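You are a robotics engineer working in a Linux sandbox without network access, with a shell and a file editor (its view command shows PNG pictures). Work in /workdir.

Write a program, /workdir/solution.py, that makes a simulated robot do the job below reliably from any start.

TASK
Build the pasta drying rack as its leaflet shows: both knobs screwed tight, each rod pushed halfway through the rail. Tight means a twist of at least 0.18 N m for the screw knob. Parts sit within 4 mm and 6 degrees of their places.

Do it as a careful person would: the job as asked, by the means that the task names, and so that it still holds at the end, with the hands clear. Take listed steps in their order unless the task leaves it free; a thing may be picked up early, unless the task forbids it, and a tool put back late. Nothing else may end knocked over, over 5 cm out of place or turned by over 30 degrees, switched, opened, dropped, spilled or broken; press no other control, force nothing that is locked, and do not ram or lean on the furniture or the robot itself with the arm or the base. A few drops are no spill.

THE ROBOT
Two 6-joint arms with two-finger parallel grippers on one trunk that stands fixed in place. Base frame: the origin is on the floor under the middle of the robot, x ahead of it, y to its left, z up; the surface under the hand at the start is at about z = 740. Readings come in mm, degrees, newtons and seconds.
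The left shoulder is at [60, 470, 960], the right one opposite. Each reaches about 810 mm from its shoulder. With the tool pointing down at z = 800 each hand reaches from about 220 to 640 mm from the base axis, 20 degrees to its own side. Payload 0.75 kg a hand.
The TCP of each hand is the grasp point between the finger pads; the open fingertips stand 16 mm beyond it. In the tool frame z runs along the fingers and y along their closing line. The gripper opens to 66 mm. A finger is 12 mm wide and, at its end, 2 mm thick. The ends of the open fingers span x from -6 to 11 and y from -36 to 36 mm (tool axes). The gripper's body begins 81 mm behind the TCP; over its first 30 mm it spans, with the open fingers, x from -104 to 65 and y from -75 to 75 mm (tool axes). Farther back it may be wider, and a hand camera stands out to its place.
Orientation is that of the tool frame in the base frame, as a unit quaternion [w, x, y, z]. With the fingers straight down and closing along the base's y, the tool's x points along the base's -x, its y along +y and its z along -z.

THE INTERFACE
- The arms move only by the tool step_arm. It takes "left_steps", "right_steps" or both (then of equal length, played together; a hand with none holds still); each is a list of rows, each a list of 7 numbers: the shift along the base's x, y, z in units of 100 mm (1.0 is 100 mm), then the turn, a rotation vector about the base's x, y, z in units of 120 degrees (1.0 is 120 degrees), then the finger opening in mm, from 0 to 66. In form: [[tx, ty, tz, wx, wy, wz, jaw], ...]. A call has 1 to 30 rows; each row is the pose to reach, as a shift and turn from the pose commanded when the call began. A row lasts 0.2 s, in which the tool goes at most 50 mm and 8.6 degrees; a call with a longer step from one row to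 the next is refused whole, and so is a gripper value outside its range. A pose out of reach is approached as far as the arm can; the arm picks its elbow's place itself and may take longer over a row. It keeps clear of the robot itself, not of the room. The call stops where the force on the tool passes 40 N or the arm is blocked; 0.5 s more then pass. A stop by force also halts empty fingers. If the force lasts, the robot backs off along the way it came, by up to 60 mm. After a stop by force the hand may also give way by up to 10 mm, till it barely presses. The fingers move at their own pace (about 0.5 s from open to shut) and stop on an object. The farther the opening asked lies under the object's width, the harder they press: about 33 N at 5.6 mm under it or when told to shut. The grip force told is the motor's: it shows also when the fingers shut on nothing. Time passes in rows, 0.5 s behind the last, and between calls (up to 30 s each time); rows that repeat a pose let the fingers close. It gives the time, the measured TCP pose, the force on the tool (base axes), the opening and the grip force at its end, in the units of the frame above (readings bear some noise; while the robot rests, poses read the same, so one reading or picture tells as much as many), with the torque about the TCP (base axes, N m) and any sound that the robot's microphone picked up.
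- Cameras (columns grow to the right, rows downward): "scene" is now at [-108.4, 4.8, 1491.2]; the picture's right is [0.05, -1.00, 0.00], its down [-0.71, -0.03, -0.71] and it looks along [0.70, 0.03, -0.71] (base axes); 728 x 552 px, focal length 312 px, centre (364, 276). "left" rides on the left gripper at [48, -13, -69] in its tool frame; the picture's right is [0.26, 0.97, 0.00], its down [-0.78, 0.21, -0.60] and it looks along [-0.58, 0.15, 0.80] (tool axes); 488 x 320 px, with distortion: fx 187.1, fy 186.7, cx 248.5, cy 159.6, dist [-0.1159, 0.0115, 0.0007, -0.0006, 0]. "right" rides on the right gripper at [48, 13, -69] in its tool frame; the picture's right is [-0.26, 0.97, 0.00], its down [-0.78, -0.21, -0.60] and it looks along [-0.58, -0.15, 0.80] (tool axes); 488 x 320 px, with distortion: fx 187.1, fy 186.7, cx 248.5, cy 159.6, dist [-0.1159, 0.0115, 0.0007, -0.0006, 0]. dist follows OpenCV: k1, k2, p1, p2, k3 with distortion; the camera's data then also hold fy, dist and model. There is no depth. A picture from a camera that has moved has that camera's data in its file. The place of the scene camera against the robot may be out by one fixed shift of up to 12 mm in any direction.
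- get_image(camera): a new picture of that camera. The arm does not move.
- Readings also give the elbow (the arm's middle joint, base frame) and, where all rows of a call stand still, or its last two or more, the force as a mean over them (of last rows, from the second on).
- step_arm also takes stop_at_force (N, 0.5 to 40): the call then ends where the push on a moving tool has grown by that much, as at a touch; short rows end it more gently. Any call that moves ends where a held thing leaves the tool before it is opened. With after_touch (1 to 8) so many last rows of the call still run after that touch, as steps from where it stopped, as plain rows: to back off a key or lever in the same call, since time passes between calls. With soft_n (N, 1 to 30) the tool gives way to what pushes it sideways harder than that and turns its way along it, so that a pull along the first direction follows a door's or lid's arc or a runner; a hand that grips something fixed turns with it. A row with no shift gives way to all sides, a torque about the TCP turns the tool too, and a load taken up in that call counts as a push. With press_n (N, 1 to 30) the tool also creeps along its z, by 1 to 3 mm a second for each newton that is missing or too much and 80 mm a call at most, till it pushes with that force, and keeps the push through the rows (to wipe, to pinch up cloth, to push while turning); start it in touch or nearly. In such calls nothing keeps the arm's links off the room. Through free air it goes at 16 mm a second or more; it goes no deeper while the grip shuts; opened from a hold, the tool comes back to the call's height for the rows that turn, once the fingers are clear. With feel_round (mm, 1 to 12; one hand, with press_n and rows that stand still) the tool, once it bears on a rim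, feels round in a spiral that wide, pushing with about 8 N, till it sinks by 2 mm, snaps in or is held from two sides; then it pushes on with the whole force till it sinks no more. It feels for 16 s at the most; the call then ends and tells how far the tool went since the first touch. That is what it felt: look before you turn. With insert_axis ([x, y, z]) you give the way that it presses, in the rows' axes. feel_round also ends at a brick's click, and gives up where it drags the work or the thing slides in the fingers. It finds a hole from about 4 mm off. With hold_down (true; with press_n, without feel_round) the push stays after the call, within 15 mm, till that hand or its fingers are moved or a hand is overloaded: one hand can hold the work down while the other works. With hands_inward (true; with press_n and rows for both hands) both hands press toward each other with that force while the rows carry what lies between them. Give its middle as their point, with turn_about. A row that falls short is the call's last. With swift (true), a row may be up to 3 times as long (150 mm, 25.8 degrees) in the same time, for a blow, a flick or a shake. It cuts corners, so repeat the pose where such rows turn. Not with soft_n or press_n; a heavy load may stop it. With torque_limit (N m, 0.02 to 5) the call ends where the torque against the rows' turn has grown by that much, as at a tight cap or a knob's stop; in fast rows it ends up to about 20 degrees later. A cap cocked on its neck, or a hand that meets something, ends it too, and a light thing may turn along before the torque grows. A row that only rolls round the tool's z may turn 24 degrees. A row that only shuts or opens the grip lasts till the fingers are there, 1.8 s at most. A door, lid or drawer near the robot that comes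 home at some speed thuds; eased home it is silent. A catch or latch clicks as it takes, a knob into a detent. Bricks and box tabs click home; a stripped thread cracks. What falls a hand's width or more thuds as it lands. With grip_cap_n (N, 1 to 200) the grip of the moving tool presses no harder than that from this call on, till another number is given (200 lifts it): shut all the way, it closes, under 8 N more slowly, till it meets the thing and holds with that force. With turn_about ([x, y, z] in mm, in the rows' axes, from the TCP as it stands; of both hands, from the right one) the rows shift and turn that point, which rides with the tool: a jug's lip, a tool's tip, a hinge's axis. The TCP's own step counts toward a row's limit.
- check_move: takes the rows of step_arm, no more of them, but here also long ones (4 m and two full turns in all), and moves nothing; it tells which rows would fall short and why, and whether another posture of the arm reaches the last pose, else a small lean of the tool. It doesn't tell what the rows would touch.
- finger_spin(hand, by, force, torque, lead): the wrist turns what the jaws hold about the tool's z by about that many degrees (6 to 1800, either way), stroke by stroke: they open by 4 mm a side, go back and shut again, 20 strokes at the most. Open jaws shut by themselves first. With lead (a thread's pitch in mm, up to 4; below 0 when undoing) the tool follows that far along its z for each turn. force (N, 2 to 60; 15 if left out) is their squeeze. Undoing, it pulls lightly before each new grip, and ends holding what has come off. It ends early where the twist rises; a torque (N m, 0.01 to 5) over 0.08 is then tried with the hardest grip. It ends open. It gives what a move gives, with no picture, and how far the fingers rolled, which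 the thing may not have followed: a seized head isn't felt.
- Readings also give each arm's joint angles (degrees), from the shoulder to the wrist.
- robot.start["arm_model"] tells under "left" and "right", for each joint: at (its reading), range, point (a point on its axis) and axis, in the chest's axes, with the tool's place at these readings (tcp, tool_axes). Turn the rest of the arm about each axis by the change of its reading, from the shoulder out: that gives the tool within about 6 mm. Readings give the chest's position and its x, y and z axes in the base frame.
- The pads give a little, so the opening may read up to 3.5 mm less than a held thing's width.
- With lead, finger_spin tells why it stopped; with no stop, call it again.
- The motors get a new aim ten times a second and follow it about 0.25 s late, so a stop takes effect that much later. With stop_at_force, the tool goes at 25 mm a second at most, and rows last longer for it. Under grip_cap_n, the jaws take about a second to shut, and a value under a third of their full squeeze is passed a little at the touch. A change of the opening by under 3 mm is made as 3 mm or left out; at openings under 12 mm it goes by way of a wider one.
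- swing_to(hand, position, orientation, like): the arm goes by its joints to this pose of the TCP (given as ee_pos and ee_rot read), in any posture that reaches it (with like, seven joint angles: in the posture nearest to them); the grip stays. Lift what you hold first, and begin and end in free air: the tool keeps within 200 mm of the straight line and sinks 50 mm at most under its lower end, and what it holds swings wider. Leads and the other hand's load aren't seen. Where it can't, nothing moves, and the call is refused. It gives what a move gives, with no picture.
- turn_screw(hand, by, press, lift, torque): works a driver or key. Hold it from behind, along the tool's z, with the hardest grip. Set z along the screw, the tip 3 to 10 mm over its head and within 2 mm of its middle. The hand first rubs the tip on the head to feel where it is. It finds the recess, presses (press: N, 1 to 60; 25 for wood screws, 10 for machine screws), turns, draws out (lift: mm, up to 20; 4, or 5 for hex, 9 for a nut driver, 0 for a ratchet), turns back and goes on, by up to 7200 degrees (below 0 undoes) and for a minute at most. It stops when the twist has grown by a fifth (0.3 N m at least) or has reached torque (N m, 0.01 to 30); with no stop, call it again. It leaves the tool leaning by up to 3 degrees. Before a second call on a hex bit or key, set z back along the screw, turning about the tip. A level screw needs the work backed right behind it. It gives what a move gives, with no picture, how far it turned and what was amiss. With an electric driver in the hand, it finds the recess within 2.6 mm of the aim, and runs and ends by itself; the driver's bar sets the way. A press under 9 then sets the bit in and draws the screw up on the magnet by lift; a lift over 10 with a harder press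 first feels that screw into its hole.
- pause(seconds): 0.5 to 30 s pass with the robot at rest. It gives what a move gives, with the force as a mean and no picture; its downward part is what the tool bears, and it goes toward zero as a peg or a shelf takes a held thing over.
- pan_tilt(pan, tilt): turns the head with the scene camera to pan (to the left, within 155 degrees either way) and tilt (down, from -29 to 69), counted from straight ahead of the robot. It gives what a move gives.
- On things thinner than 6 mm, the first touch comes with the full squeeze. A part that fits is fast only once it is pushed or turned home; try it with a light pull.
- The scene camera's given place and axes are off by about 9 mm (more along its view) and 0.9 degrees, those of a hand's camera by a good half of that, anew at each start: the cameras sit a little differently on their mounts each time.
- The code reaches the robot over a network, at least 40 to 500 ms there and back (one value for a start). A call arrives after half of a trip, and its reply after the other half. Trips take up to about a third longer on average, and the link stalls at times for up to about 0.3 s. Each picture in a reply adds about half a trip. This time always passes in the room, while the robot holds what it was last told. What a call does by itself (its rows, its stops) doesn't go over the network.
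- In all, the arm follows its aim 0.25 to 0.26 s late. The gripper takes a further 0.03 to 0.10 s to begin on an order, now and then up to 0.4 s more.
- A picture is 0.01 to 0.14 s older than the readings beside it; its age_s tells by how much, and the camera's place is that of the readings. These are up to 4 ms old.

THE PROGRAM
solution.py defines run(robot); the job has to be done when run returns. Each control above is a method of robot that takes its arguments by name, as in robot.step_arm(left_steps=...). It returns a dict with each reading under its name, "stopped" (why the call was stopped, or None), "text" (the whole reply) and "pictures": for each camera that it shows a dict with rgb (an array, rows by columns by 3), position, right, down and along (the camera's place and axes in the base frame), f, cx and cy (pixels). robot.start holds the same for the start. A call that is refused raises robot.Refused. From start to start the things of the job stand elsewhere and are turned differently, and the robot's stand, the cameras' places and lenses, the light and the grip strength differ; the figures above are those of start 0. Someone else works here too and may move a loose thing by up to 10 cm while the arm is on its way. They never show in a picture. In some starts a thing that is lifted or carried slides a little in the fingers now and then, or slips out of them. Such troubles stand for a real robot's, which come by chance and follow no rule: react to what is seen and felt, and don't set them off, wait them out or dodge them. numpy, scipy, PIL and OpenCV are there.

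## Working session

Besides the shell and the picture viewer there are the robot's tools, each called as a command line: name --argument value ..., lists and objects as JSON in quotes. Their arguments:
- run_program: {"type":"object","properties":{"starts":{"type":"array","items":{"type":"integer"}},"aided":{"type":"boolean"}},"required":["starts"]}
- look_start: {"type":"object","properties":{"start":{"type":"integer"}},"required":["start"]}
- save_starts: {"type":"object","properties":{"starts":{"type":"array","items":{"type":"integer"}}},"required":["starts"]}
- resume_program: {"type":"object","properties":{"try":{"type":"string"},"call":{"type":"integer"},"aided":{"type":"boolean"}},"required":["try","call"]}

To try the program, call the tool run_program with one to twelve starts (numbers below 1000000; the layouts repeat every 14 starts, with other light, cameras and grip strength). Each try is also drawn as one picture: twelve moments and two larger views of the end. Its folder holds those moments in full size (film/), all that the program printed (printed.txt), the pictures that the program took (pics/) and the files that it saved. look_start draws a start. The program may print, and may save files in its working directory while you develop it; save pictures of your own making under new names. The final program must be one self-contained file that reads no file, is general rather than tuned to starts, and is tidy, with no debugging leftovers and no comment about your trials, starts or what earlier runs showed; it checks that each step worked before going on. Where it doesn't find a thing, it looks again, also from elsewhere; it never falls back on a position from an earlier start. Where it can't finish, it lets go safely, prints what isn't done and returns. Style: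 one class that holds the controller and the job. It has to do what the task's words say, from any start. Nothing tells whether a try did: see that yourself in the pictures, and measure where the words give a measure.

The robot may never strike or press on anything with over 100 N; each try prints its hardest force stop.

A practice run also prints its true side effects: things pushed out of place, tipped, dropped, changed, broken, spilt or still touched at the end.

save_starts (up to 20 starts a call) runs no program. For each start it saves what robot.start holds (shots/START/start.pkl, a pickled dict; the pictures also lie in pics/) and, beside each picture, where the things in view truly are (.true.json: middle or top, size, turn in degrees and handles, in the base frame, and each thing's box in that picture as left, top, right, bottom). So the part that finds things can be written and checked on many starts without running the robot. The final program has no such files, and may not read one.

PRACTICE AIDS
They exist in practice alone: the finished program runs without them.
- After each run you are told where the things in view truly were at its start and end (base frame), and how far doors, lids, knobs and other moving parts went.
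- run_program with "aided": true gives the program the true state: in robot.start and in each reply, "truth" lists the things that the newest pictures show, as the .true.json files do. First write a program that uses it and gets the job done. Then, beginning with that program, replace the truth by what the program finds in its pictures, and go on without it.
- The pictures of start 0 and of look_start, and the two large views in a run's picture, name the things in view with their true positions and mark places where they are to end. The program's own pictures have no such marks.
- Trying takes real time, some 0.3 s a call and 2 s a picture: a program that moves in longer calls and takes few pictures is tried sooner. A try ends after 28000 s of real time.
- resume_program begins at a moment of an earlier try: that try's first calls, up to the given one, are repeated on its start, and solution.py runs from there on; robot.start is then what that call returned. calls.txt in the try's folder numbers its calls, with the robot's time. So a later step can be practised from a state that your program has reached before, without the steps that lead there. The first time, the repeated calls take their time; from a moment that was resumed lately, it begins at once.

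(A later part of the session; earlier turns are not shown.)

```bash
cd /workdir && ls && wc -l src/* dev/*
```

```text
dev
pics
runs
shots
solution.py
src
start0
      352 src/a_geom.py
      314 src/b_see.py
      170 src/c_move.py
       76 src/d_job.py
     6843 dev/all0.png
     7123 dev/all1.png
        9 dev/build.py
  1202885 dev/cal.pkl
  1202769 dev/cal2.pkl
        1 dev/carve.pkl
   185988 dev/fingers.pkl
    12081 dev/g0.png
    12551 dev/g11.png
    12475 dev/g7.png
       59 dev/harness.py
       28 dev/kin.py
       36 dev/lib0.py
       39 dev/lib1.py
      291 dev/m.png
     8100 dev/m2.png
     7858 dev/m3.png
       16 dev/mont.py
       40 dev/off.py
      120 dev/proto.py
      627 dev/state0.pkl
      614 dev/state11.pkl
      665 dev/state7.pkl
        7 dev/t1.py
        9 dev/t10.py
        8 dev/t11.py
       17 dev/t12.py
       17 dev/t13.py
       18 dev/t14.py
       28 dev/t15.py
        8 dev/t2.py
        7 dev/t3.py
       17 dev/t4.py
       67 dev/t5.py
       32 dev/t6.py
       28 dev/t7.py
       32 dev/t8.py
        5 dev/t9.py
       11 dev/tab.py
  2662441 total
```

```bash
cd /workdir && cat src/a_geom.py
```

```text
"""Builds the pasta drying rack: posts, rail, knobs, then rods.

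Lengths are in mm and angles in degrees. A pose is a 4x4 matrix, a twist a shift and a
rotation vector. One Kalman filter holds the arms' and cameras' errors and the pose of every
part; it is fed by fitting the parts' outlines to the edges in the pictures.
"""
from types import SimpleNamespace

import cv2
import numpy as np
from scipy.spatial.transform import Rotation

DEG = np.pi / 180
X, Y, Z = AXES = np.eye(3)
TABLE = 740.0
HANDS = ("left", "right")
SIDE = {"left": 1, "right": -1}
OTHER = {"left": "right", "right": "left"}
OPEN = 66.0


PLATFORM = (np.array([[1, 0, 0, -110], [0, 1, 0, 0], [0, 0, 1, TABLE], [0, 0, 0, 1]]), np.array([290, 700, 95]))


class Setback(Exception):
    """A step did not work out and has to be tried afresh."""


# ---------------------------------------------------------------- poses

def unit(v):
    return v / np.maximum(np.linalg.norm(v, axis=-1, keepdims=True), 1e-9)


def pose(shift=(0, 0, 0), turn=(0, 0, 0)):
    """Pose(s) from a shift and a rotation vector."""
    shift, turn = np.broadcast_arrays(np.asarray(shift, float), np.asarray(turn, float))
    T = np.zeros(shift.shape[:-1] + (4, 4))
    R = Rotation.from_rotvec(turn.reshape(-1, 3) * DEG).as_matrix()
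    T[..., :3, :3] = R.reshape(shift.shape + (3,))
    T[..., :3, 3] = shift
    T[..., 3, 3] = 1
    return T


def about(axis, angle):
    """Turn(s) about one axis."""
    return pose(turn=np.multiply.outer(angle, axis))


def twist(T):
    return np.r_[T[:3, 3], Rotation.from_matrix(T[:3, :3]).as_rotvec() / DEG]


def nudge(d):
    return pose(d[..., :3], d[..., 3:])


def inv(T):
    return np.linalg.inv(T)


def carry(T, points):
    """Points (n, 3) moved by pose(s) T."""
    return points @ np.swapaxes(T[..., :3, :3], -1, -2) + T[..., None, :3, 3]


def adjoint(T):
    """Maps a twist in the frame T to the same twist in the outer frame."""
    R = T[:3, :3]
    return np.block([[R, np.cross(T[:3, 3], R.T).T * DEG], [np.zeros((3, 3)), R]])


def gap(A, B):
    """Distance and angle between two poses."""
    d = twist(inv(A) @ B)
    return np.linalg.norm(d[:3]), np.linalg.norm(d[3:])


# ---------------------------------------------------------------- the arm

SHOULDER = {h: np.array([60.0, 470.0 * SIDE[h], 960.0]) for h in HANDS}
UPPER_ARM, FOREARM, WRIST = np.array([59.55, 0, 300]), 300.0, 199.7
JOINT_RANGE = np.array([[-170, 170], [-95, 66], [14, 165], [-170, 170], [10, 113], [-170, 170]])
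HOME = np.array([10.0, -20, 90, 0, 90, 0])
JOINT_AXIS = (2, 1, 1, 0, 1, 0)

# Standard deviations: joint offsets and their give under gravity, what these leave unexplained,
# the noise of a camera's pose, and the error of an outline.
JOINT_ERRORS = [1.2, 1.2, 1.2, 3, 3, 3, 0.01, 0.6, 0.5, 0.4, 0.4, 0.01]
SAG = np.array([0, 1.6, 0.6, 0.2, 0.2, 0])
FRICTION = np.array([0.17, 0.3, 0.15, 0.15, 0.2, 0.3])
LOAD_FRICTION = np.array([0, 0.9, 0.35, 0.1, 0.1, 0])
WOBBLE = [0.4, 0.4, 0.4, 0.1, 0.1, 0.1]
SHOT = [0.15, 0.15, 0.15, 0.06, 0.06, 0.06]
MODEL_ERROR = [0.15, 0.15, 0.15, 0.06, 0.06, 0.06]


def joint_signs(hand):
    s = -SIDE[hand]
    return np.array([s, 1, 1, s, 1, s])


def links(hand, q):
    """Frames behind each of the six joints, and the tool's, for joint angles q (..., 6)."""
    angles = (q - [0, 0, 90, 0, 0, 0]) * joint_signs(hand)
    offsets = (SHOULDER[hand], 0 * X, UPPER_ARM, 0 * X, FOREARM * X, 0 * X)
    frames, T = [], np.eye(4)
    for j, offset in enumerate(offsets):
        T = T @ pose(offset, np.multiply.outer(angles[..., j], AXES[JOINT_AXIS[j]]))
        frames.append(T)
    return np.stack(frames + [T @ pose(WRIST * X, 90 * Y)], -3)


def tool_pose(hand, q):
    return links(hand, q)[..., 6, :, :]


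def joint_twists(hand, F):
    """The twist that a degree of each joint makes, for the frames F."""
    return np.transpose([adjoint(F[j])[:, 3 + JOINT_AXIS[j]] for j in range(6)]) * joint_signs(hand)


def joint_angles(hand, T):
    """Joint angles for tool pose(s) T, elbow up and wrist bent down; NaN out of reach."""
    w = T[..., :3, 3] - WRIST * T[..., :3, 2] - SHOULDER[hand]
    d, a = np.linalg.norm(w, axis=-1), np.linalg.norm(UPPER_ARM)
    crank = np.arctan2(UPPER_ARM[0], UPPER_ARM[2])
    with np.errstate(invalid="ignore"):
        lift = np.arcsin(w[..., 2] / d) + np.arccos((a * a + d * d - FOREARM**2) / (2 * a * d))
        bend = np.arccos((a * a + FOREARM**2 - d * d) / (2 * a * FOREARM))
    arm = np.stack([np.arctan2(w[..., 1], w[..., 0]), np.pi / 2 - lift - crank,
                    np.pi - bend + crank], -1) / DEG
    known = np.nan_to_num(arm)
    M = inv(about(Z, known[..., 0]) @ about(Y, known[..., 1] + known[..., 2] - 90))
    M = M @ T @ about(Y, -90)
    wrist = np.stack([np.arctan2(M[..., 1, 0], -M[..., 2, 0]),
                      np.arccos(np.clip(M[..., 0, 0], -1, 1)),
                      np.arctan2(M[..., 0, 1], M[..., 0, 2])], -1) / DEG
    return np.concatenate([arm, wrist], -1) * joint_signs(hand)


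def loads(hand, q):
    """Gravity's torque on each joint, in parts of its largest."""
    F = links(hand, q)
    masses = [(1, UPPER_ARM * 0.7, 0.8), (2, 150 * X, 0.7), (6, -110 * Z, 1.0)]
    torque = np.zeros(np.shape(q))
    for link, centre, kg in masses:
        at = carry(F[..., link, :, :], centre[None])[..., 0, :]
        for j in range(min(link, 5) + 1):
            lever = np.cross(at - F[..., j, :3, 3], -Z)
            torque[..., j] += kg * (lever * F[..., j, :3, JOINT_AXIS[j]]).sum(-1)
    return torque * joint_signs(hand) / [1, 1100, 500, 90, 90, 90]


def chain(a, b, ra, rb, n):
    """A row of balls (x, y, z, radius)."""
    return np.linspace([*a, ra], [*b, rb], n)


def hand_balls(hand, opening):
    """Balls that cover the gripper, in the tool frame."""
    finger = np.vstack([chain((2.5 + 2.5 * s, 1.5, 13), (2.5 + 20 * s, 15, -52), 4.5, 14, 11) for s in (-1, 1)]
                       + [chain((-20, 16, -68), (20, 16, -68), 14, 14, 3)])
    finger[:, 1] += opening / 2
    body = [(-80, 0, -103, 28), (-48, 0, -112, 26), (-5, 50, -100, 30), (-5, -50, -100, 30),
            (0, 0, -110, 36), (0, 0, -150, 38), (0, 0, -195, 40), (48, -13 * SIDE[hand], -92, 20)]
    return np.vstack([finger, finger * [1, -1, 1, 1], body])


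# ---------------------------------------------------------------- the parts

WOOD, SLATE, BROWN, STEEL, HOLE = range(5)
SOCKET_X, SOCKET_FLOOR, COLLAR_TOP = 130.0, 16.0, 40.0
POST_HEIGHT, STUD_TOP = 150.0, 185.0
RAIL_HEIGHT, HOLE_PITCH = 24.0, 30.0
KNOB_HEIGHT, ROD_HALF = 28.0, 110.0


def outline(centre, tangent, face1, face2, radius, material, flat=False):
    """Rows that describe points on a rounded edge between two faces, or on a flat marking."""
    columns = np.broadcast_arrays(centre, tangent, face1, face2, np.array([radius, material, flat]))
    return np.hstack(columns).astype(float)


def box_outline(centre, half, radius, material):
    rows = []
    for a in range(3):
        length = half[a] - radius - 1.5
        along = np.linspace(-length, length, int(np.clip(length / 1.5, 7, 40)))[:, None] * AXES[a]
        for s, t in ((1, 1), (1, -1), (-1, 1), (-1, -1)):
            n1, n2 = s * AXES[a - 1], t * AXES[a - 2]
            corner = centre + (n1 + n2) * (np.array(half) - radius)
            rows.append(outline(corner + along, AXES[a], n1, n2, radius, material))
    return np.vstack(rows)


def circle(axis, n):
    """Radial and tangent directions round an axis."""
    radial = about(axis, np.arange(n) * 360 / n)[:, :3, :3] @ np.roll(axis, 1)
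    return radial, np.cross(axis, radial)


def cylinder_outline(axis, low, high, radius, rounding, material, n):
    along = np.linspace(low + rounding + 1, high - rounding - 1, int(np.clip((high - low) / 3, 3, 40)))
    rows = [outline(along[:, None] * axis, axis, 0 * X, 0 * X, radius, material)]
    radial, tangent = circle(axis, n)
    for end, s in ((low, -1), (high, 1)):
        rim = (end - s * rounding) * axis + (radius - rounding) * radial
        rows.append(outline(rim, tangent, s * axis, radial, rounding, material))
    return np.vstack(rows)


def hole_outline(centre, normal, radius, n):
    radial, tangent = circle(normal, n)
    return outline(centre + radius * radial, tangent, normal, -radial, 0, HOLE, True)


def collar_outline(x):
    along = np.linspace(-13, 13, 9)[:, None]
    return np.vstack([outline([x, 0, 39.3] + 17.2 * n + along * np.cross(Z, n), np.cross(Z, n),
                              Z, n, 0, STEEL, True) for n in (X, Y, -X, -Y)])


def lattice(xs, ys, zs):
    return np.stack(np.meshgrid(xs, ys, zs), -1).reshape(-1, 3).astype(float)


# For each kind of part: how many there are, boxes that hold it, balls that cover it, points inside
# it, the ways it can lie on the table (the first is the usual one), and its outline.
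SHAPES = {
    "base": SimpleNamespace(
        count=1, material=SLATE, inset=3,
        boxes=[((0, 0, 8), (155, 55, 8))] + [((s * SOCKET_X, 0, 28), (17, 17, 11)) for s in (-1, 1)],
        balls=np.zeros((0, 4)),
        inside=lattice(np.linspace(-149, 149, 9), (-49, -32, 32, 49), [9]),
        lies=[pose()],
        outline=np.vstack([box_outline(9.3 * Z, (155, 55, 9.3), 5.5, SLATE),
                           collar_outline(SOCKET_X), collar_outline(-SOCKET_X)])),
    "rail": SimpleNamespace(
        count=1, material=WOOD, inset=1,
        boxes=[((0, 0, 0), (148, 13, 12))],
        balls=chain(-137 * X, 137 * X, 16, 16, 15),
        inside=lattice(np.linspace(-143, 143, 9), (-7, 7), (-5, 7)),
        lies=[pose(12 * Z), pose(13 * Z, 90 * X)],
        outline=np.vstack([box_outline(0 * Z, (148, 13, 12), 0.3, WOOD)]
                          + [hole_outline(s * SOCKET_X * X + 12 * n, n, 3.5, 8)
                             for s in (-1, 1) for n in (Z, -Z)])),
    "post": SimpleNamespace(
        count=2, material=WOOD, inset=1,
        boxes=[((0, 0, 75), (13, 13, 75)), ((0, 0, 167.5), (3, 3, 17.5))],
        balls=chain(14 * Z, 172 * Z, 17, 16, 9),
        inside=lattice((-7, 7), (-7, 7), np.linspace(6, 144, 8)),
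        lies=[pose(), pose((-75, 0, 13), 90 * Y)],
        outline=box_outline(75 * Z, (13, 13, 75), 1.2, WOOD)),
    "rod": SimpleNamespace(
        count=7, material=WOOD, inset=2.5,
        boxes=[((0, 0, 0), (ROD_HALF, 6, 6))],
        balls=chain(-104 * X, 104 * X, 7, 7, 17),
        inside=lattice(np.linspace(-107, 107, 15), (-1.5, 1.5), [1]),
        lies=[pose(18 * Z), pose(6 * Z), pose(22 * Z)],
        outline=cylinder_outline(X, -ROD_HALF, ROD_HALF, 6, 1.5, WOOD, 16)),
    "knob": SimpleNamespace(
        count=2, material=BROWN, inset=4.5,
        boxes=[((0, 0, 21), (16, 16, 7)), ((0, 0, 7), (10, 10, 7))],
        balls=np.array([[0, 0, 16, 18.0]]),
        inside=np.vstack([12 * circle(Z, 12)[0] + 22 * Z, 5 * circle(Z, 6)[0] + 10 * Z, [25 * Z]]),
        lies=[pose(), pose(28 * Z, 180 * X), pose((-15, 0, 9.5), 70 * Y)],
        outline=np.vstack([cylinder_outline(Z, 14, 28, 16, 2.5, BROWN, 36),
                           cylinder_outline(Z, 0, 16, 10, 1, BROWN, 24)])),
}


# ---------------------------------------------------------------- pictures

def project(lens, points):
    """Pixels of points in the camera's frame."""
    xy = points[..., :2] / np.maximum(points[..., 2:], 1.0)
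    r2 = np.minimum((xy**2).sum(-1, keepdims=True), 9)
    k1, k2, p1, p2, k3 = lens.dist
    p = np.array([p2, p1])
    xy = xy * (1 + r2 * (k1 + r2 * (k2 + r2 * k3)) + 2 * (xy @ p)[..., None]) + r2 * p
    return xy * lens.focal + lens.centre


def in_picture(lens, points, border=4):
    uv = project(lens, points)
    inside = ((uv > border) & (uv < lens.size - 1 - border)).all(-1)
    return inside & (points[..., 2] > 15) & (points[..., 2] > 0.4 * np.linalg.norm(points, axis=-1))


def looks_like(material, colour):
    """Whether white-balanced colours can belong to a material."""
    r, g, b = np.moveaxis(colour, -1, 0)
    light = (r + g + b) / 3
    yellow, red = (g - b) / (3 * light + 0.1), (r - g) / (3 * light + 0.1)
    wood = (yellow > 0.11 - 0.075 * light) & (red > 0.035) & (r > 0.15)
    if material == WOOD:
        return wood
    if material == BROWN:
        return ~wood & (red > 0.045) & (light < 0.55)
    return (np.abs(red + 0.01) < 0.06) & (np.abs(yellow) < 0.08) & (light < 0.5)


def edge_candidates(image, uv, normal, material, reach):
    """Up to four edges of the right kind along each outward normal, in pixels from uv."""
    s = np.arange(-reach - 3, reach + 3.01, 0.5)
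    line = uv[:, None] + s[:, None] * normal[:, None]
    profile = 0
    for k in (-1, 0, 1):
        at = (line + k * (normal[:, None, ::-1] * [-1, 1])).astype(np.float32)
        profile = profile + cv2.remap(image, at, None, cv2.INTER_CUBIC, borderMode=cv2.BORDER_REPLICATE) / 3
    step, inner, outer = profile[:, 6:-2] - profile[:, 2:-6], profile[:, :-8], profile[:, 8:]
    rise, strength = step.mean(-1), np.linalg.norm(step, axis=-1)
    wood_in, wood_out = looks_like(WOOD, inner), looks_like(WOOD, outer)
    fits = np.choose(material[:, None], [
        wood_in & ~wood_out,
        looks_like(SLATE, inner) & ~wood_out & (rise > 0.12),
        looks_like(BROWN, inner) & (outer.mean(-1) > 1.5 * inner.mean(-1)) & (rise > 0.05),
        ~wood_in & looks_like(SLATE, outer) & (rise < -0.08),
        wood_in & (rise < -0.25 * inner.mean(-1))])
    a, b, c = strength[:, :-2], strength[:, 1:-1], strength[:, 2:]
    peak = (b > a) & (b >= c) & (b > 0.1) & fits[:, 1:-1]
    found = np.where(peak, s[5:-5] + 0.25 * (a - c) / np.minimum(a - 2 * b + c, -1e-6), 1e3)
    nearest = np.argsort(np.abs(found), axis=1)[:, :4]
    return np.take_along_axis(found, nearest, 1), np.take_along_axis(np.sign(rise[:, 1:-1]), nearest, 1)


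def rays(lens):
    """Directions, in the camera's frame, of every second pixel."""
    uv = lattice(*(np.arange(0, n, 2) + 0.5 for n in lens.size), [0])[:, :2]
    xy = (uv - lens.centre) / lens.focal
    for _ in range(25):
        xy += (uv - project(lens, np.c_[xy, np.ones(len(xy))] * 10)) / lens.focal
    return unit(np.c_[xy, np.ones(len(xy))])


def hidden(points, eye, boxes, balls):
    """Which lines of sight from points (..., 3) to the eye meet a box or a ball."""
    ray = eye - points
    length = np.linalg.norm(ray, axis=-1, keepdims=True)
    ray = ray / length
    along = ray @ balls[:, :3].T - (ray * points).sum(-1, keepdims=True)
    away = (balls[:, :3]**2).sum(-1) - 2 * points @ balls[:, :3].T + (points**2).sum(-1, keepdims=True)
    along_ray = np.clip(along, 0, length - 12)
    blocked = (away - along_ray * (2 * along - along_ray) < balls[:, 3]**2).any(-1)
    for T, half in boxes:
        start, d = (points - T[:3, 3]) @ T[:3, :3], ray @ T[:3, :3] + 1e-9
        enter = ((-np.sign(d) * half - start) / d).max(-1)
        leave = ((np.sign(d) * half - start) / d).min(-1)
        blocked |= (leave > np.maximum(enter, 0.5)) & (enter < length[..., 0])
    return blocked
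```

```bash
cd /workdir && cat src/b_see.py
```

```text
class PastaRack:
    """The controller and the job."""

    def __init__(self, robot):
        self.robot = robot
        self.rng = np.random.default_rng(0)
        self.nodes, self.P = {}, np.zeros((0, 0))
        self.lens, self.white, self.fixtures = {}, {}, {"platform": PLATFORM}
        self.aim, self.jaw = {}, {hand: OPEN for hand in HANDS}
        self.heading = {hand: np.ones(6, int) for hand in HANDS}
        self.trim = {hand: np.zeros((2, 6)) for hand in HANDS}
        self.done = {}
        self.q, self.opening, self.errors = {}, {}, {}
        for hand in HANDS:
            self.add(hand + " stand", None, pose(SHOULDER[hand]), [5, 5, 5, 0.3, 0.3, 0.01])
            self.add(hand, hand + " stand", pose(), WOBBLE)
            self.errors[hand] = self.add(hand + " joints", None, None, JOINT_ERRORS)
            self.errors[hand].value = np.zeros(12)
        self.read(robot.start)

    # ------------------------------------------------------------ the filter

    def add(self, name, parent, T, sigma, kind=None):
        """Enters a frame into the filter, or enters it anew, with fresh uncertainty."""
        if name in self.nodes:
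            slot = self.nodes[name].slot
        else:
            slot = slice(len(self.P), len(self.P) + len(sigma))
            self.P = np.pad(self.P, (0, len(sigma)))
        self.P[slot], self.P[:, slot] = 0, 0
        self.P[slot, slot] = np.diag(np.square(sigma)) if np.ndim(sigma) == 1 else sigma
        self.nodes[name] = SimpleNamespace(parent=parent, T=T, slot=slot, kind=kind)
        return self.nodes[name]

    def mount(self, camera, picture):
        R = np.transpose([picture["right"], picture["down"], picture["along"]])
        T = pose(picture["position"], Rotation.from_matrix(R).as_rotvec() / DEG)
        self.lens[camera] = SimpleNamespace(
            focal=np.array([picture["f"], picture.get("fy", picture["f"])]),
            centre=np.array([picture["cx"], picture["cy"]]) - 0.5,
            dist=picture.get("dist", np.zeros(5)), size=np.array(picture["rgb"].shape[1::-1]))
        if camera in HANDS:
            self.add(camera + " camera", camera, inv(tool_pose(camera, self.q[camera])) @ T,
                     [4, 4, 9, 0.5, 0.5, 0.5])
        else:
            self.add(camera + " camera", None, T, [8, 8, 10, 0.8, 0.8, 0.8])

    def read(self, reply):
        """Takes in a reply's readings; the tool's pose refines the coarser joint angles."""
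        self.reply = reply
        for hand in HANDS:
            q = np.delete(np.array(reply[hand + "_joint angles"], float), 2)
            w, *xyz = reply[hand + "_ee_rot"]
            told = pose(reply[hand + "_ee_pos"], Rotation.from_quat([*xyz, w]).as_rotvec() / DEG)
            F = links(hand, q)
            weight = np.array([10, 10, 10, 15, 15, 15])
            J = adjoint(inv(F[6])) @ joint_twists(hand, F) * weight[:, None]
            q += np.linalg.solve(J.T @ J + np.eye(6) / 0.035**2, J.T @ (twist(inv(F[6]) @ told) * weight))
            if hand in self.q and np.abs(q - self.q[hand]).max() > 0.02:
                node, keep = self.nodes[hand], np.exp(-np.linalg.norm(q - self.q[hand]) / 80)
                node.T = nudge(keep * twist(node.T))
                self.P[node.slot] *= keep
                self.P[:, node.slot] *= keep
                self.P[node.slot, node.slot] += (1 - keep**2) * np.diag(np.square(WOBBLE))
            self.q[hand], self.opening[hand] = q, reply[hand + "_gripper_width"]

    def true_angles(self, hand, q):
        offset, give = self.errors[hand].value.reshape(2, 6)
        return q + offset + give * loads(hand, q)

    def true_links(self, hand, q):
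        stand = self.nodes[hand + " stand"].T @ pose(-SHOULDER[hand])
        F = stand @ links(hand, self.true_angles(hand, q))
        F[..., 6, :, :] = F[..., 6, :, :] @ self.nodes[hand].T
        return F

    def where(self, name):
        if name is None:
            return np.eye(4)
        if name in HANDS:
            return self.true_links(name, self.q[name])[6]
        return self.where(self.nodes[name].parent) @ self.nodes[name].T

    def sensitivity(self, name):
        """How a frame moves, as a twist in the base frame, with each entry of the state."""
        if name is None:
            return np.zeros((6, len(self.P)))
        node = self.nodes[name]
        G = self.sensitivity(node.parent)
        G[:, node.slot] += adjoint(self.where(name))
        if name in HANDS:
            J = joint_twists(name, self.true_links(name, self.q[name]))
            G[:, self.errors[name].slot] = np.hstack([J, J * loads(name, self.q[name])])
        return G

    def relative(self, name, viewer):
        """A frame's pose in another one, and how that pose moves with the state."""
        T = self.where(name)
        G = adjoint(inv(T)) @ (self.sensitivity(name) - self.sensitivity(viewer))
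        return inv(self.where(viewer)) @ T, G

    def doubt(self, name, viewer):
        G = self.relative(name, viewer)[1]
        return G @ self.P @ G.T

    def fuse(self, name, viewer, measured, information, gradient):
        """Iterated Kalman update with a measurement of one frame's pose in another."""
        total = np.zeros(len(self.P))
        for _ in range(3):
            T, G = self.relative(name, viewer)
            gain = self.P @ G.T @ inv(np.eye(6) + information @ G @ self.P @ G.T)
            step = gain @ (gradient + information @ (G @ total - twist(inv(measured) @ T))) - total
            total += step
            for node in self.nodes.values():
                if node.T is None:
                    node.value += step[node.slot]
                else:
                    node.T = node.T @ nudge(step[node.slot])
        self.P -= gain @ information @ G @ self.P
        self.P = (self.P + self.P.T) / 2

    # ------------------------------------------------------------ seeing

    def parts(self, kind=None):
        return [n for n, node in self.nodes.items() if node.kind and kind in (None, node.kind)]

    def boxes(self, names, grow=0.0):
        return [(T @ pose(centre), np.add(half, grow)) for n in names for T in [self.where(n)]
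                for centre, half in SHAPES[self.nodes[n].kind].boxes]

    def balls(self, hand, q=None, opening=None, load=None):
        """Balls that cover an arm at joint angles q, and those of its load (in the tool frame)."""
        F = self.true_links(hand, self.q[hand] if q is None else q)
        tool = hand_balls(hand, self.opening[hand] if opening is None else opening)
        groups = [(1, chain(0 * X, UPPER_ARM, 55, 50, 6)), (2, chain(0 * X, 250 * X, 50, 42, 6)),
                  (6, tool if load is None else np.vstack([tool, load]))]
        centres = np.concatenate([carry(F[..., k, :, :], b[:, :3]) for k, b in groups], -2)
        radii = np.concatenate([b[:, 3] for _, b in groups])
        return np.concatenate([centres, np.broadcast_to(radii[:, None], centres[..., :1].shape)], -1)

    def photo(self, camera):
        """A picture, white-balanced on the bare table."""
        picture = self.robot.get_image(camera=camera)["pictures"][camera]
        if camera not in self.lens:
            self.mount(camera, picture)
        self.add("shot", camera + " camera", pose(), SHOT)
        view = SimpleNamespace(lens=self.lens[camera], T=self.where("shot"),
                               balls=np.vstack([self.balls(h) for h in HANDS]))
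        table = lattice(np.arange(240, 760, 15), np.arange(-400, 500, 15), [TABLE])
        table = carry(inv(view.T), table[~hidden(table, view.T[:3, 3], self.boxes(self.parts(), 10), view.balls)])
        u, v = project(view.lens, table[in_picture(view.lens, table)]).astype(int).T
        if len(u) > 60 or camera not in self.white:
            colours = picture["rgb"][v, u].astype(np.float32)
            self.white[camera] = np.median(colours[colours.sum(1) >= np.median(colours.sum(1))], 0)
        view.image = picture["rgb"] / self.white[camera]
        return view

    def contour(self, view, kind, T, boxes):
        """The visible outline of a part at pose T: points in its frame, pixels, outward normals."""
        shape, seen_from = SHAPES[kind], inv(view.T) @ T
        rows = np.vstack([shape.outline, shape.outline[shape.outline[:, 14] == 0]])
        centre, tangent, face1, face2 = rows[:, :12].reshape(-1, 4, 3).transpose(1, 0, 2)
        sight = unit(inv(seen_from)[:3, 3] - centre)
        out = unit(np.cross(tangent, sight))
        out[len(shape.outline):] *= -1
        flat = rows[:, 14] == 1
        out[flat] = face2[flat]
        keep = np.minimum((out * face1).sum(1), (out * face2).sum(1)) >= 0
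        keep &= np.maximum(np.abs((sight * face1).sum(1)), np.abs((sight * face2).sum(1))) > 0.1 * face1.any(1) - 1e-9
        keep[flat] = (sight * face1).sum(1)[flat] > 0.25
        points = centre + rows[:, 12:13] * out
        keep &= in_picture(view.lens, carry(seen_from, points))
        own = [(T @ pose(c), np.subtract(half, shape.inset)) for c, half in shape.boxes]
        keep[keep] = ~hidden(carry(T, points[keep]), view.T[:3, 3], boxes + own, view.balls)
        points, tangent, out = points[keep], tangent[keep], out[keep]
        uv, ahead, beside = (project(view.lens, carry(seen_from, points + d))
                             for d in (0, 0.1 * tangent, 0.1 * out))
        normal = unit((ahead - uv)[:, ::-1] * [1, -1])
        normal *= np.sign((normal * (beside - uv)).sum(1))[:, None]
        weight = np.minimum(1, 10 * np.linalg.norm(ahead - uv, axis=1))
        return points, uv, normal, rows[keep, 13].astype(int), weight

    def fit(self, view, kind, start, doubt, boxes):
        """Fits a part's outline to a picture, starting at a pose with this covariance."""
        result = SimpleNamespace(T=start, shown=0, matched=0, share=0.0)
        prior, x, reach = inv(doubt + 1e-6 * np.eye(6)), np.zeros(6), None
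        for _ in range(6):
            T = start @ nudge(x)
            points, uv, normal, material, weight = self.contour(view, kind, T, boxes)
            if len(points) < 8:
                return result
            moved = project(view.lens, carry(inv(view.T) @ T @ nudge(0.01 * np.eye(6)), points))
            J = ((moved - uv) * normal).sum(-1).T / 0.01
            first = reach is None
            if first:
                reach = np.clip(3 * np.sqrt(((J @ doubt) * J).sum(1).max()), 3, 36)
            found, polarity = edge_candidates(view.image, uv, normal, material, int(reach))
            d = np.zeros(8)
            if first:
                guesses = self.rng.multivariate_normal(np.zeros(6), doubt, int(60 * reach), method="eigh")
                guesses[0] = 0
                miss = np.abs((guesses @ J.T)[..., None] - found).min(-1)
                score = np.exp(-miss**2 / (0.03 * reach**2 + 1)) @ weight
                d[:6] = guesses[(score - 0.1 * ((guesses @ prior) * guesses).sum(1)).argmax()]
            for k in range(7):
                pick = np.abs(found - (J @ d[:6])[:, None]).argmin(1)[:, None]
                K = np.c_[J, np.ones(len(J)), np.take_along_axis(polarity, pick, 1)]
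                offset = np.take_along_axis(found, pick, 1)[:, 0]
                miss = offset - K @ d
                w = np.clip(1 - (miss / max(1.3, 0.45 * reach * 0.8**k))**2, 0, 1)**2 * weight / 0.4**2
                A, b = K.T @ (w[:, None] * K) + np.diag([0] * 6 + [16, 10]), K.T @ (w * offset)
                d = np.linalg.solve(A + np.pad(prior, (0, 2)), b - np.r_[prior @ x, 0, 0])
            x = x + d[:6]
            if reach <= 3 and not first:
                break
            reach = max(3, reach / 2.5)
        bias = A[:6, 6:] @ inv(A[6:, 6:])
        A, b = A[:6, :6] - bias @ A[6:, :6], b[:6] - bias @ b[6:]
        temper = inv(np.eye(6) + A @ np.diag(np.square(MODEL_ERROR)))
        good = np.abs(offset - K @ d) < 1
        return SimpleNamespace(T=start @ nudge(x), about=T, information=temper @ A, gradient=temper @ b,
                               shown=len(good), matched=good.sum(), share=good.mean(),
                               surprise=np.sqrt(x @ prior @ x), uv=uv, good=good, miss=offset - K @ d, bias=d[6:])

    def track(self, view, names):
        """Updates the filter with these parts' outlines in the newest picture."""
        results = {}
        for name in names:
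            others = self.boxes([n for n in self.parts() if n != name], 1.5)
            fit = self.fit(view, self.nodes[name].kind, self.where(name), self.doubt(name, "shot"), others)
            fit.seen = fit.matched >= 10 and fit.share > 0.45 and fit.surprise < 7
            if fit.seen:
                self.fuse(name, "shot", inv(view.T) @ fit.about, fit.information, fit.gradient)
                view.T = self.where("shot")
            results[name] = fit
        return results

    def look(self, camera, names=None):
        view = self.photo(camera)
        view.fits = self.track(view, self.parts() if names is None else names)
        return view

    def evidence(self, view, material, known):
        """For each pixel, how much it speaks for a part of this material that isn't known yet."""
        eye = view.T[:3, 3]
        far = eye + 2000 * rays(view.lens) @ view.T[:3, :3].T

        def covered(boxes, balls):
            mask = np.concatenate([hidden(chunk, eye, boxes, balls) for chunk in np.array_split(far, 20)])
            mask = mask.reshape(view.lens.size[::-1] // 2).astype(np.uint8)
            return cv2.resize(mask, tuple(view.lens.size), interpolation=cv2.INTER_NEAREST) > 0

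        alike = [n for n in known if SHAPES[self.nodes[n].kind].material == material]
        dark = [] if material == WOOD else [self.fixtures[n] for n in ("platform", "rod rest") if n in self.fixtures]
        value = np.where(covered(self.boxes(known, 2), view.balls[:0]), 0, -1.5)
        value[looks_like(material, view.image)] = 1
        value[covered(self.boxes(alike, 3) + dark, view.balls)] = 0
        return cv2.GaussianBlur(value, (0, 0), 0.7)

    def search(self, kind, views, count, lies):
        """Poses of up to so many parts of a kind that these pictures show and the filter lacks."""
        shape, known = SHAPES[kind], self.parts()
        maps = [self.evidence(view, shape.material, known) for view in views]

        def support(points):
            total = 0
            for view, value in zip(views, maps):
                local = carry(inv(view.T), points.reshape(-1, 3))
                uv = np.clip(project(view.lens, local).round().astype(int), 0, view.lens.size - 1)
                total = total + value[uv[:, 1], uv[:, 0]] * in_picture(view.lens, local, 0)
            return total.reshape(points.shape[:-1])

        guesses = []
        for lie in lies:
            spots = lattice(np.arange(190, 820, 3), np.arange(-600, 700, 3), [TABLE])
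            spots = spots[np.argsort(-support(spots + carry(lie, shape.inside).mean(0)))[:2500]]
            x = np.c_[np.repeat(spots, 12, 0), self.rng.uniform(-180, 180, 12 * len(spots))]
            for spread in (3, 2, 1, 1):
                T = pose(x[:, :3], x[:, 3:] * Z) @ lie
                score = support(carry(T, shape.inside)).mean(1)
                cell = np.round(np.c_[x[:, :2] / 12, x[:, 3] % 180 / 20])
                order = np.argsort(-score)
                best = order[np.sort(np.unique(cell[order], axis=0, return_index=True)[1])[:300]]
                x = np.vstack([x[best], np.repeat(x[best], 20, 0)
                               + spread * self.rng.normal(size=(20 * len(best), 4)) * [1, 1, 0, 1.5]])
            guesses += [(score[k], T[k]) for k in best if score[k] > 0.3]

        def clash(A, B, within):
            a, b = carry(A, shape.inside), carry(B, shape.inside)
            return (np.linalg.norm(a[:, None] - b, axis=-1).min(1) < within).mean() > 0.4

        tried, fitted = [], []
        for _, T in sorted(guesses, key=lambda g: -g[0]):
            if len(tried) < 5 + 3 * count and not any(clash(T, other, 8) for other in tried):
                tried.append(T)
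                for view in views + views:
                    fit = self.fit(view, kind, T, self.resting(T, 2.5), self.boxes(known, 1.5))
                    T = fit.T if fit.share > 0.45 else T
                fits = [self.fit(view, kind, T, self.resting(T, 2.5), self.boxes(known, 1.5)) for view in views]
                if max(f.share * (f.matched >= 20) for f in fits) > 0.6:
                    fitted.append((sum(1.5 * f.matched - 0.5 * f.shown for f in fits), T))
        found = []
        for score, T in sorted(fitted, key=lambda g: -g[0]):
            if score > 0 and len(found) < count and not any(clash(T, other, 14) for other in found):
                found.append(T)
        return found

    @staticmethod
    def resting(T, sigma, level=0.05):
        """Covariance, in its own frame, of a part that lies on the table at about this pose."""
        turn = np.kron(np.eye(2), T[:3, :3].T)
        return turn @ np.diag(np.square([sigma, sigma, level, level, level, sigma])) @ turn.T
```

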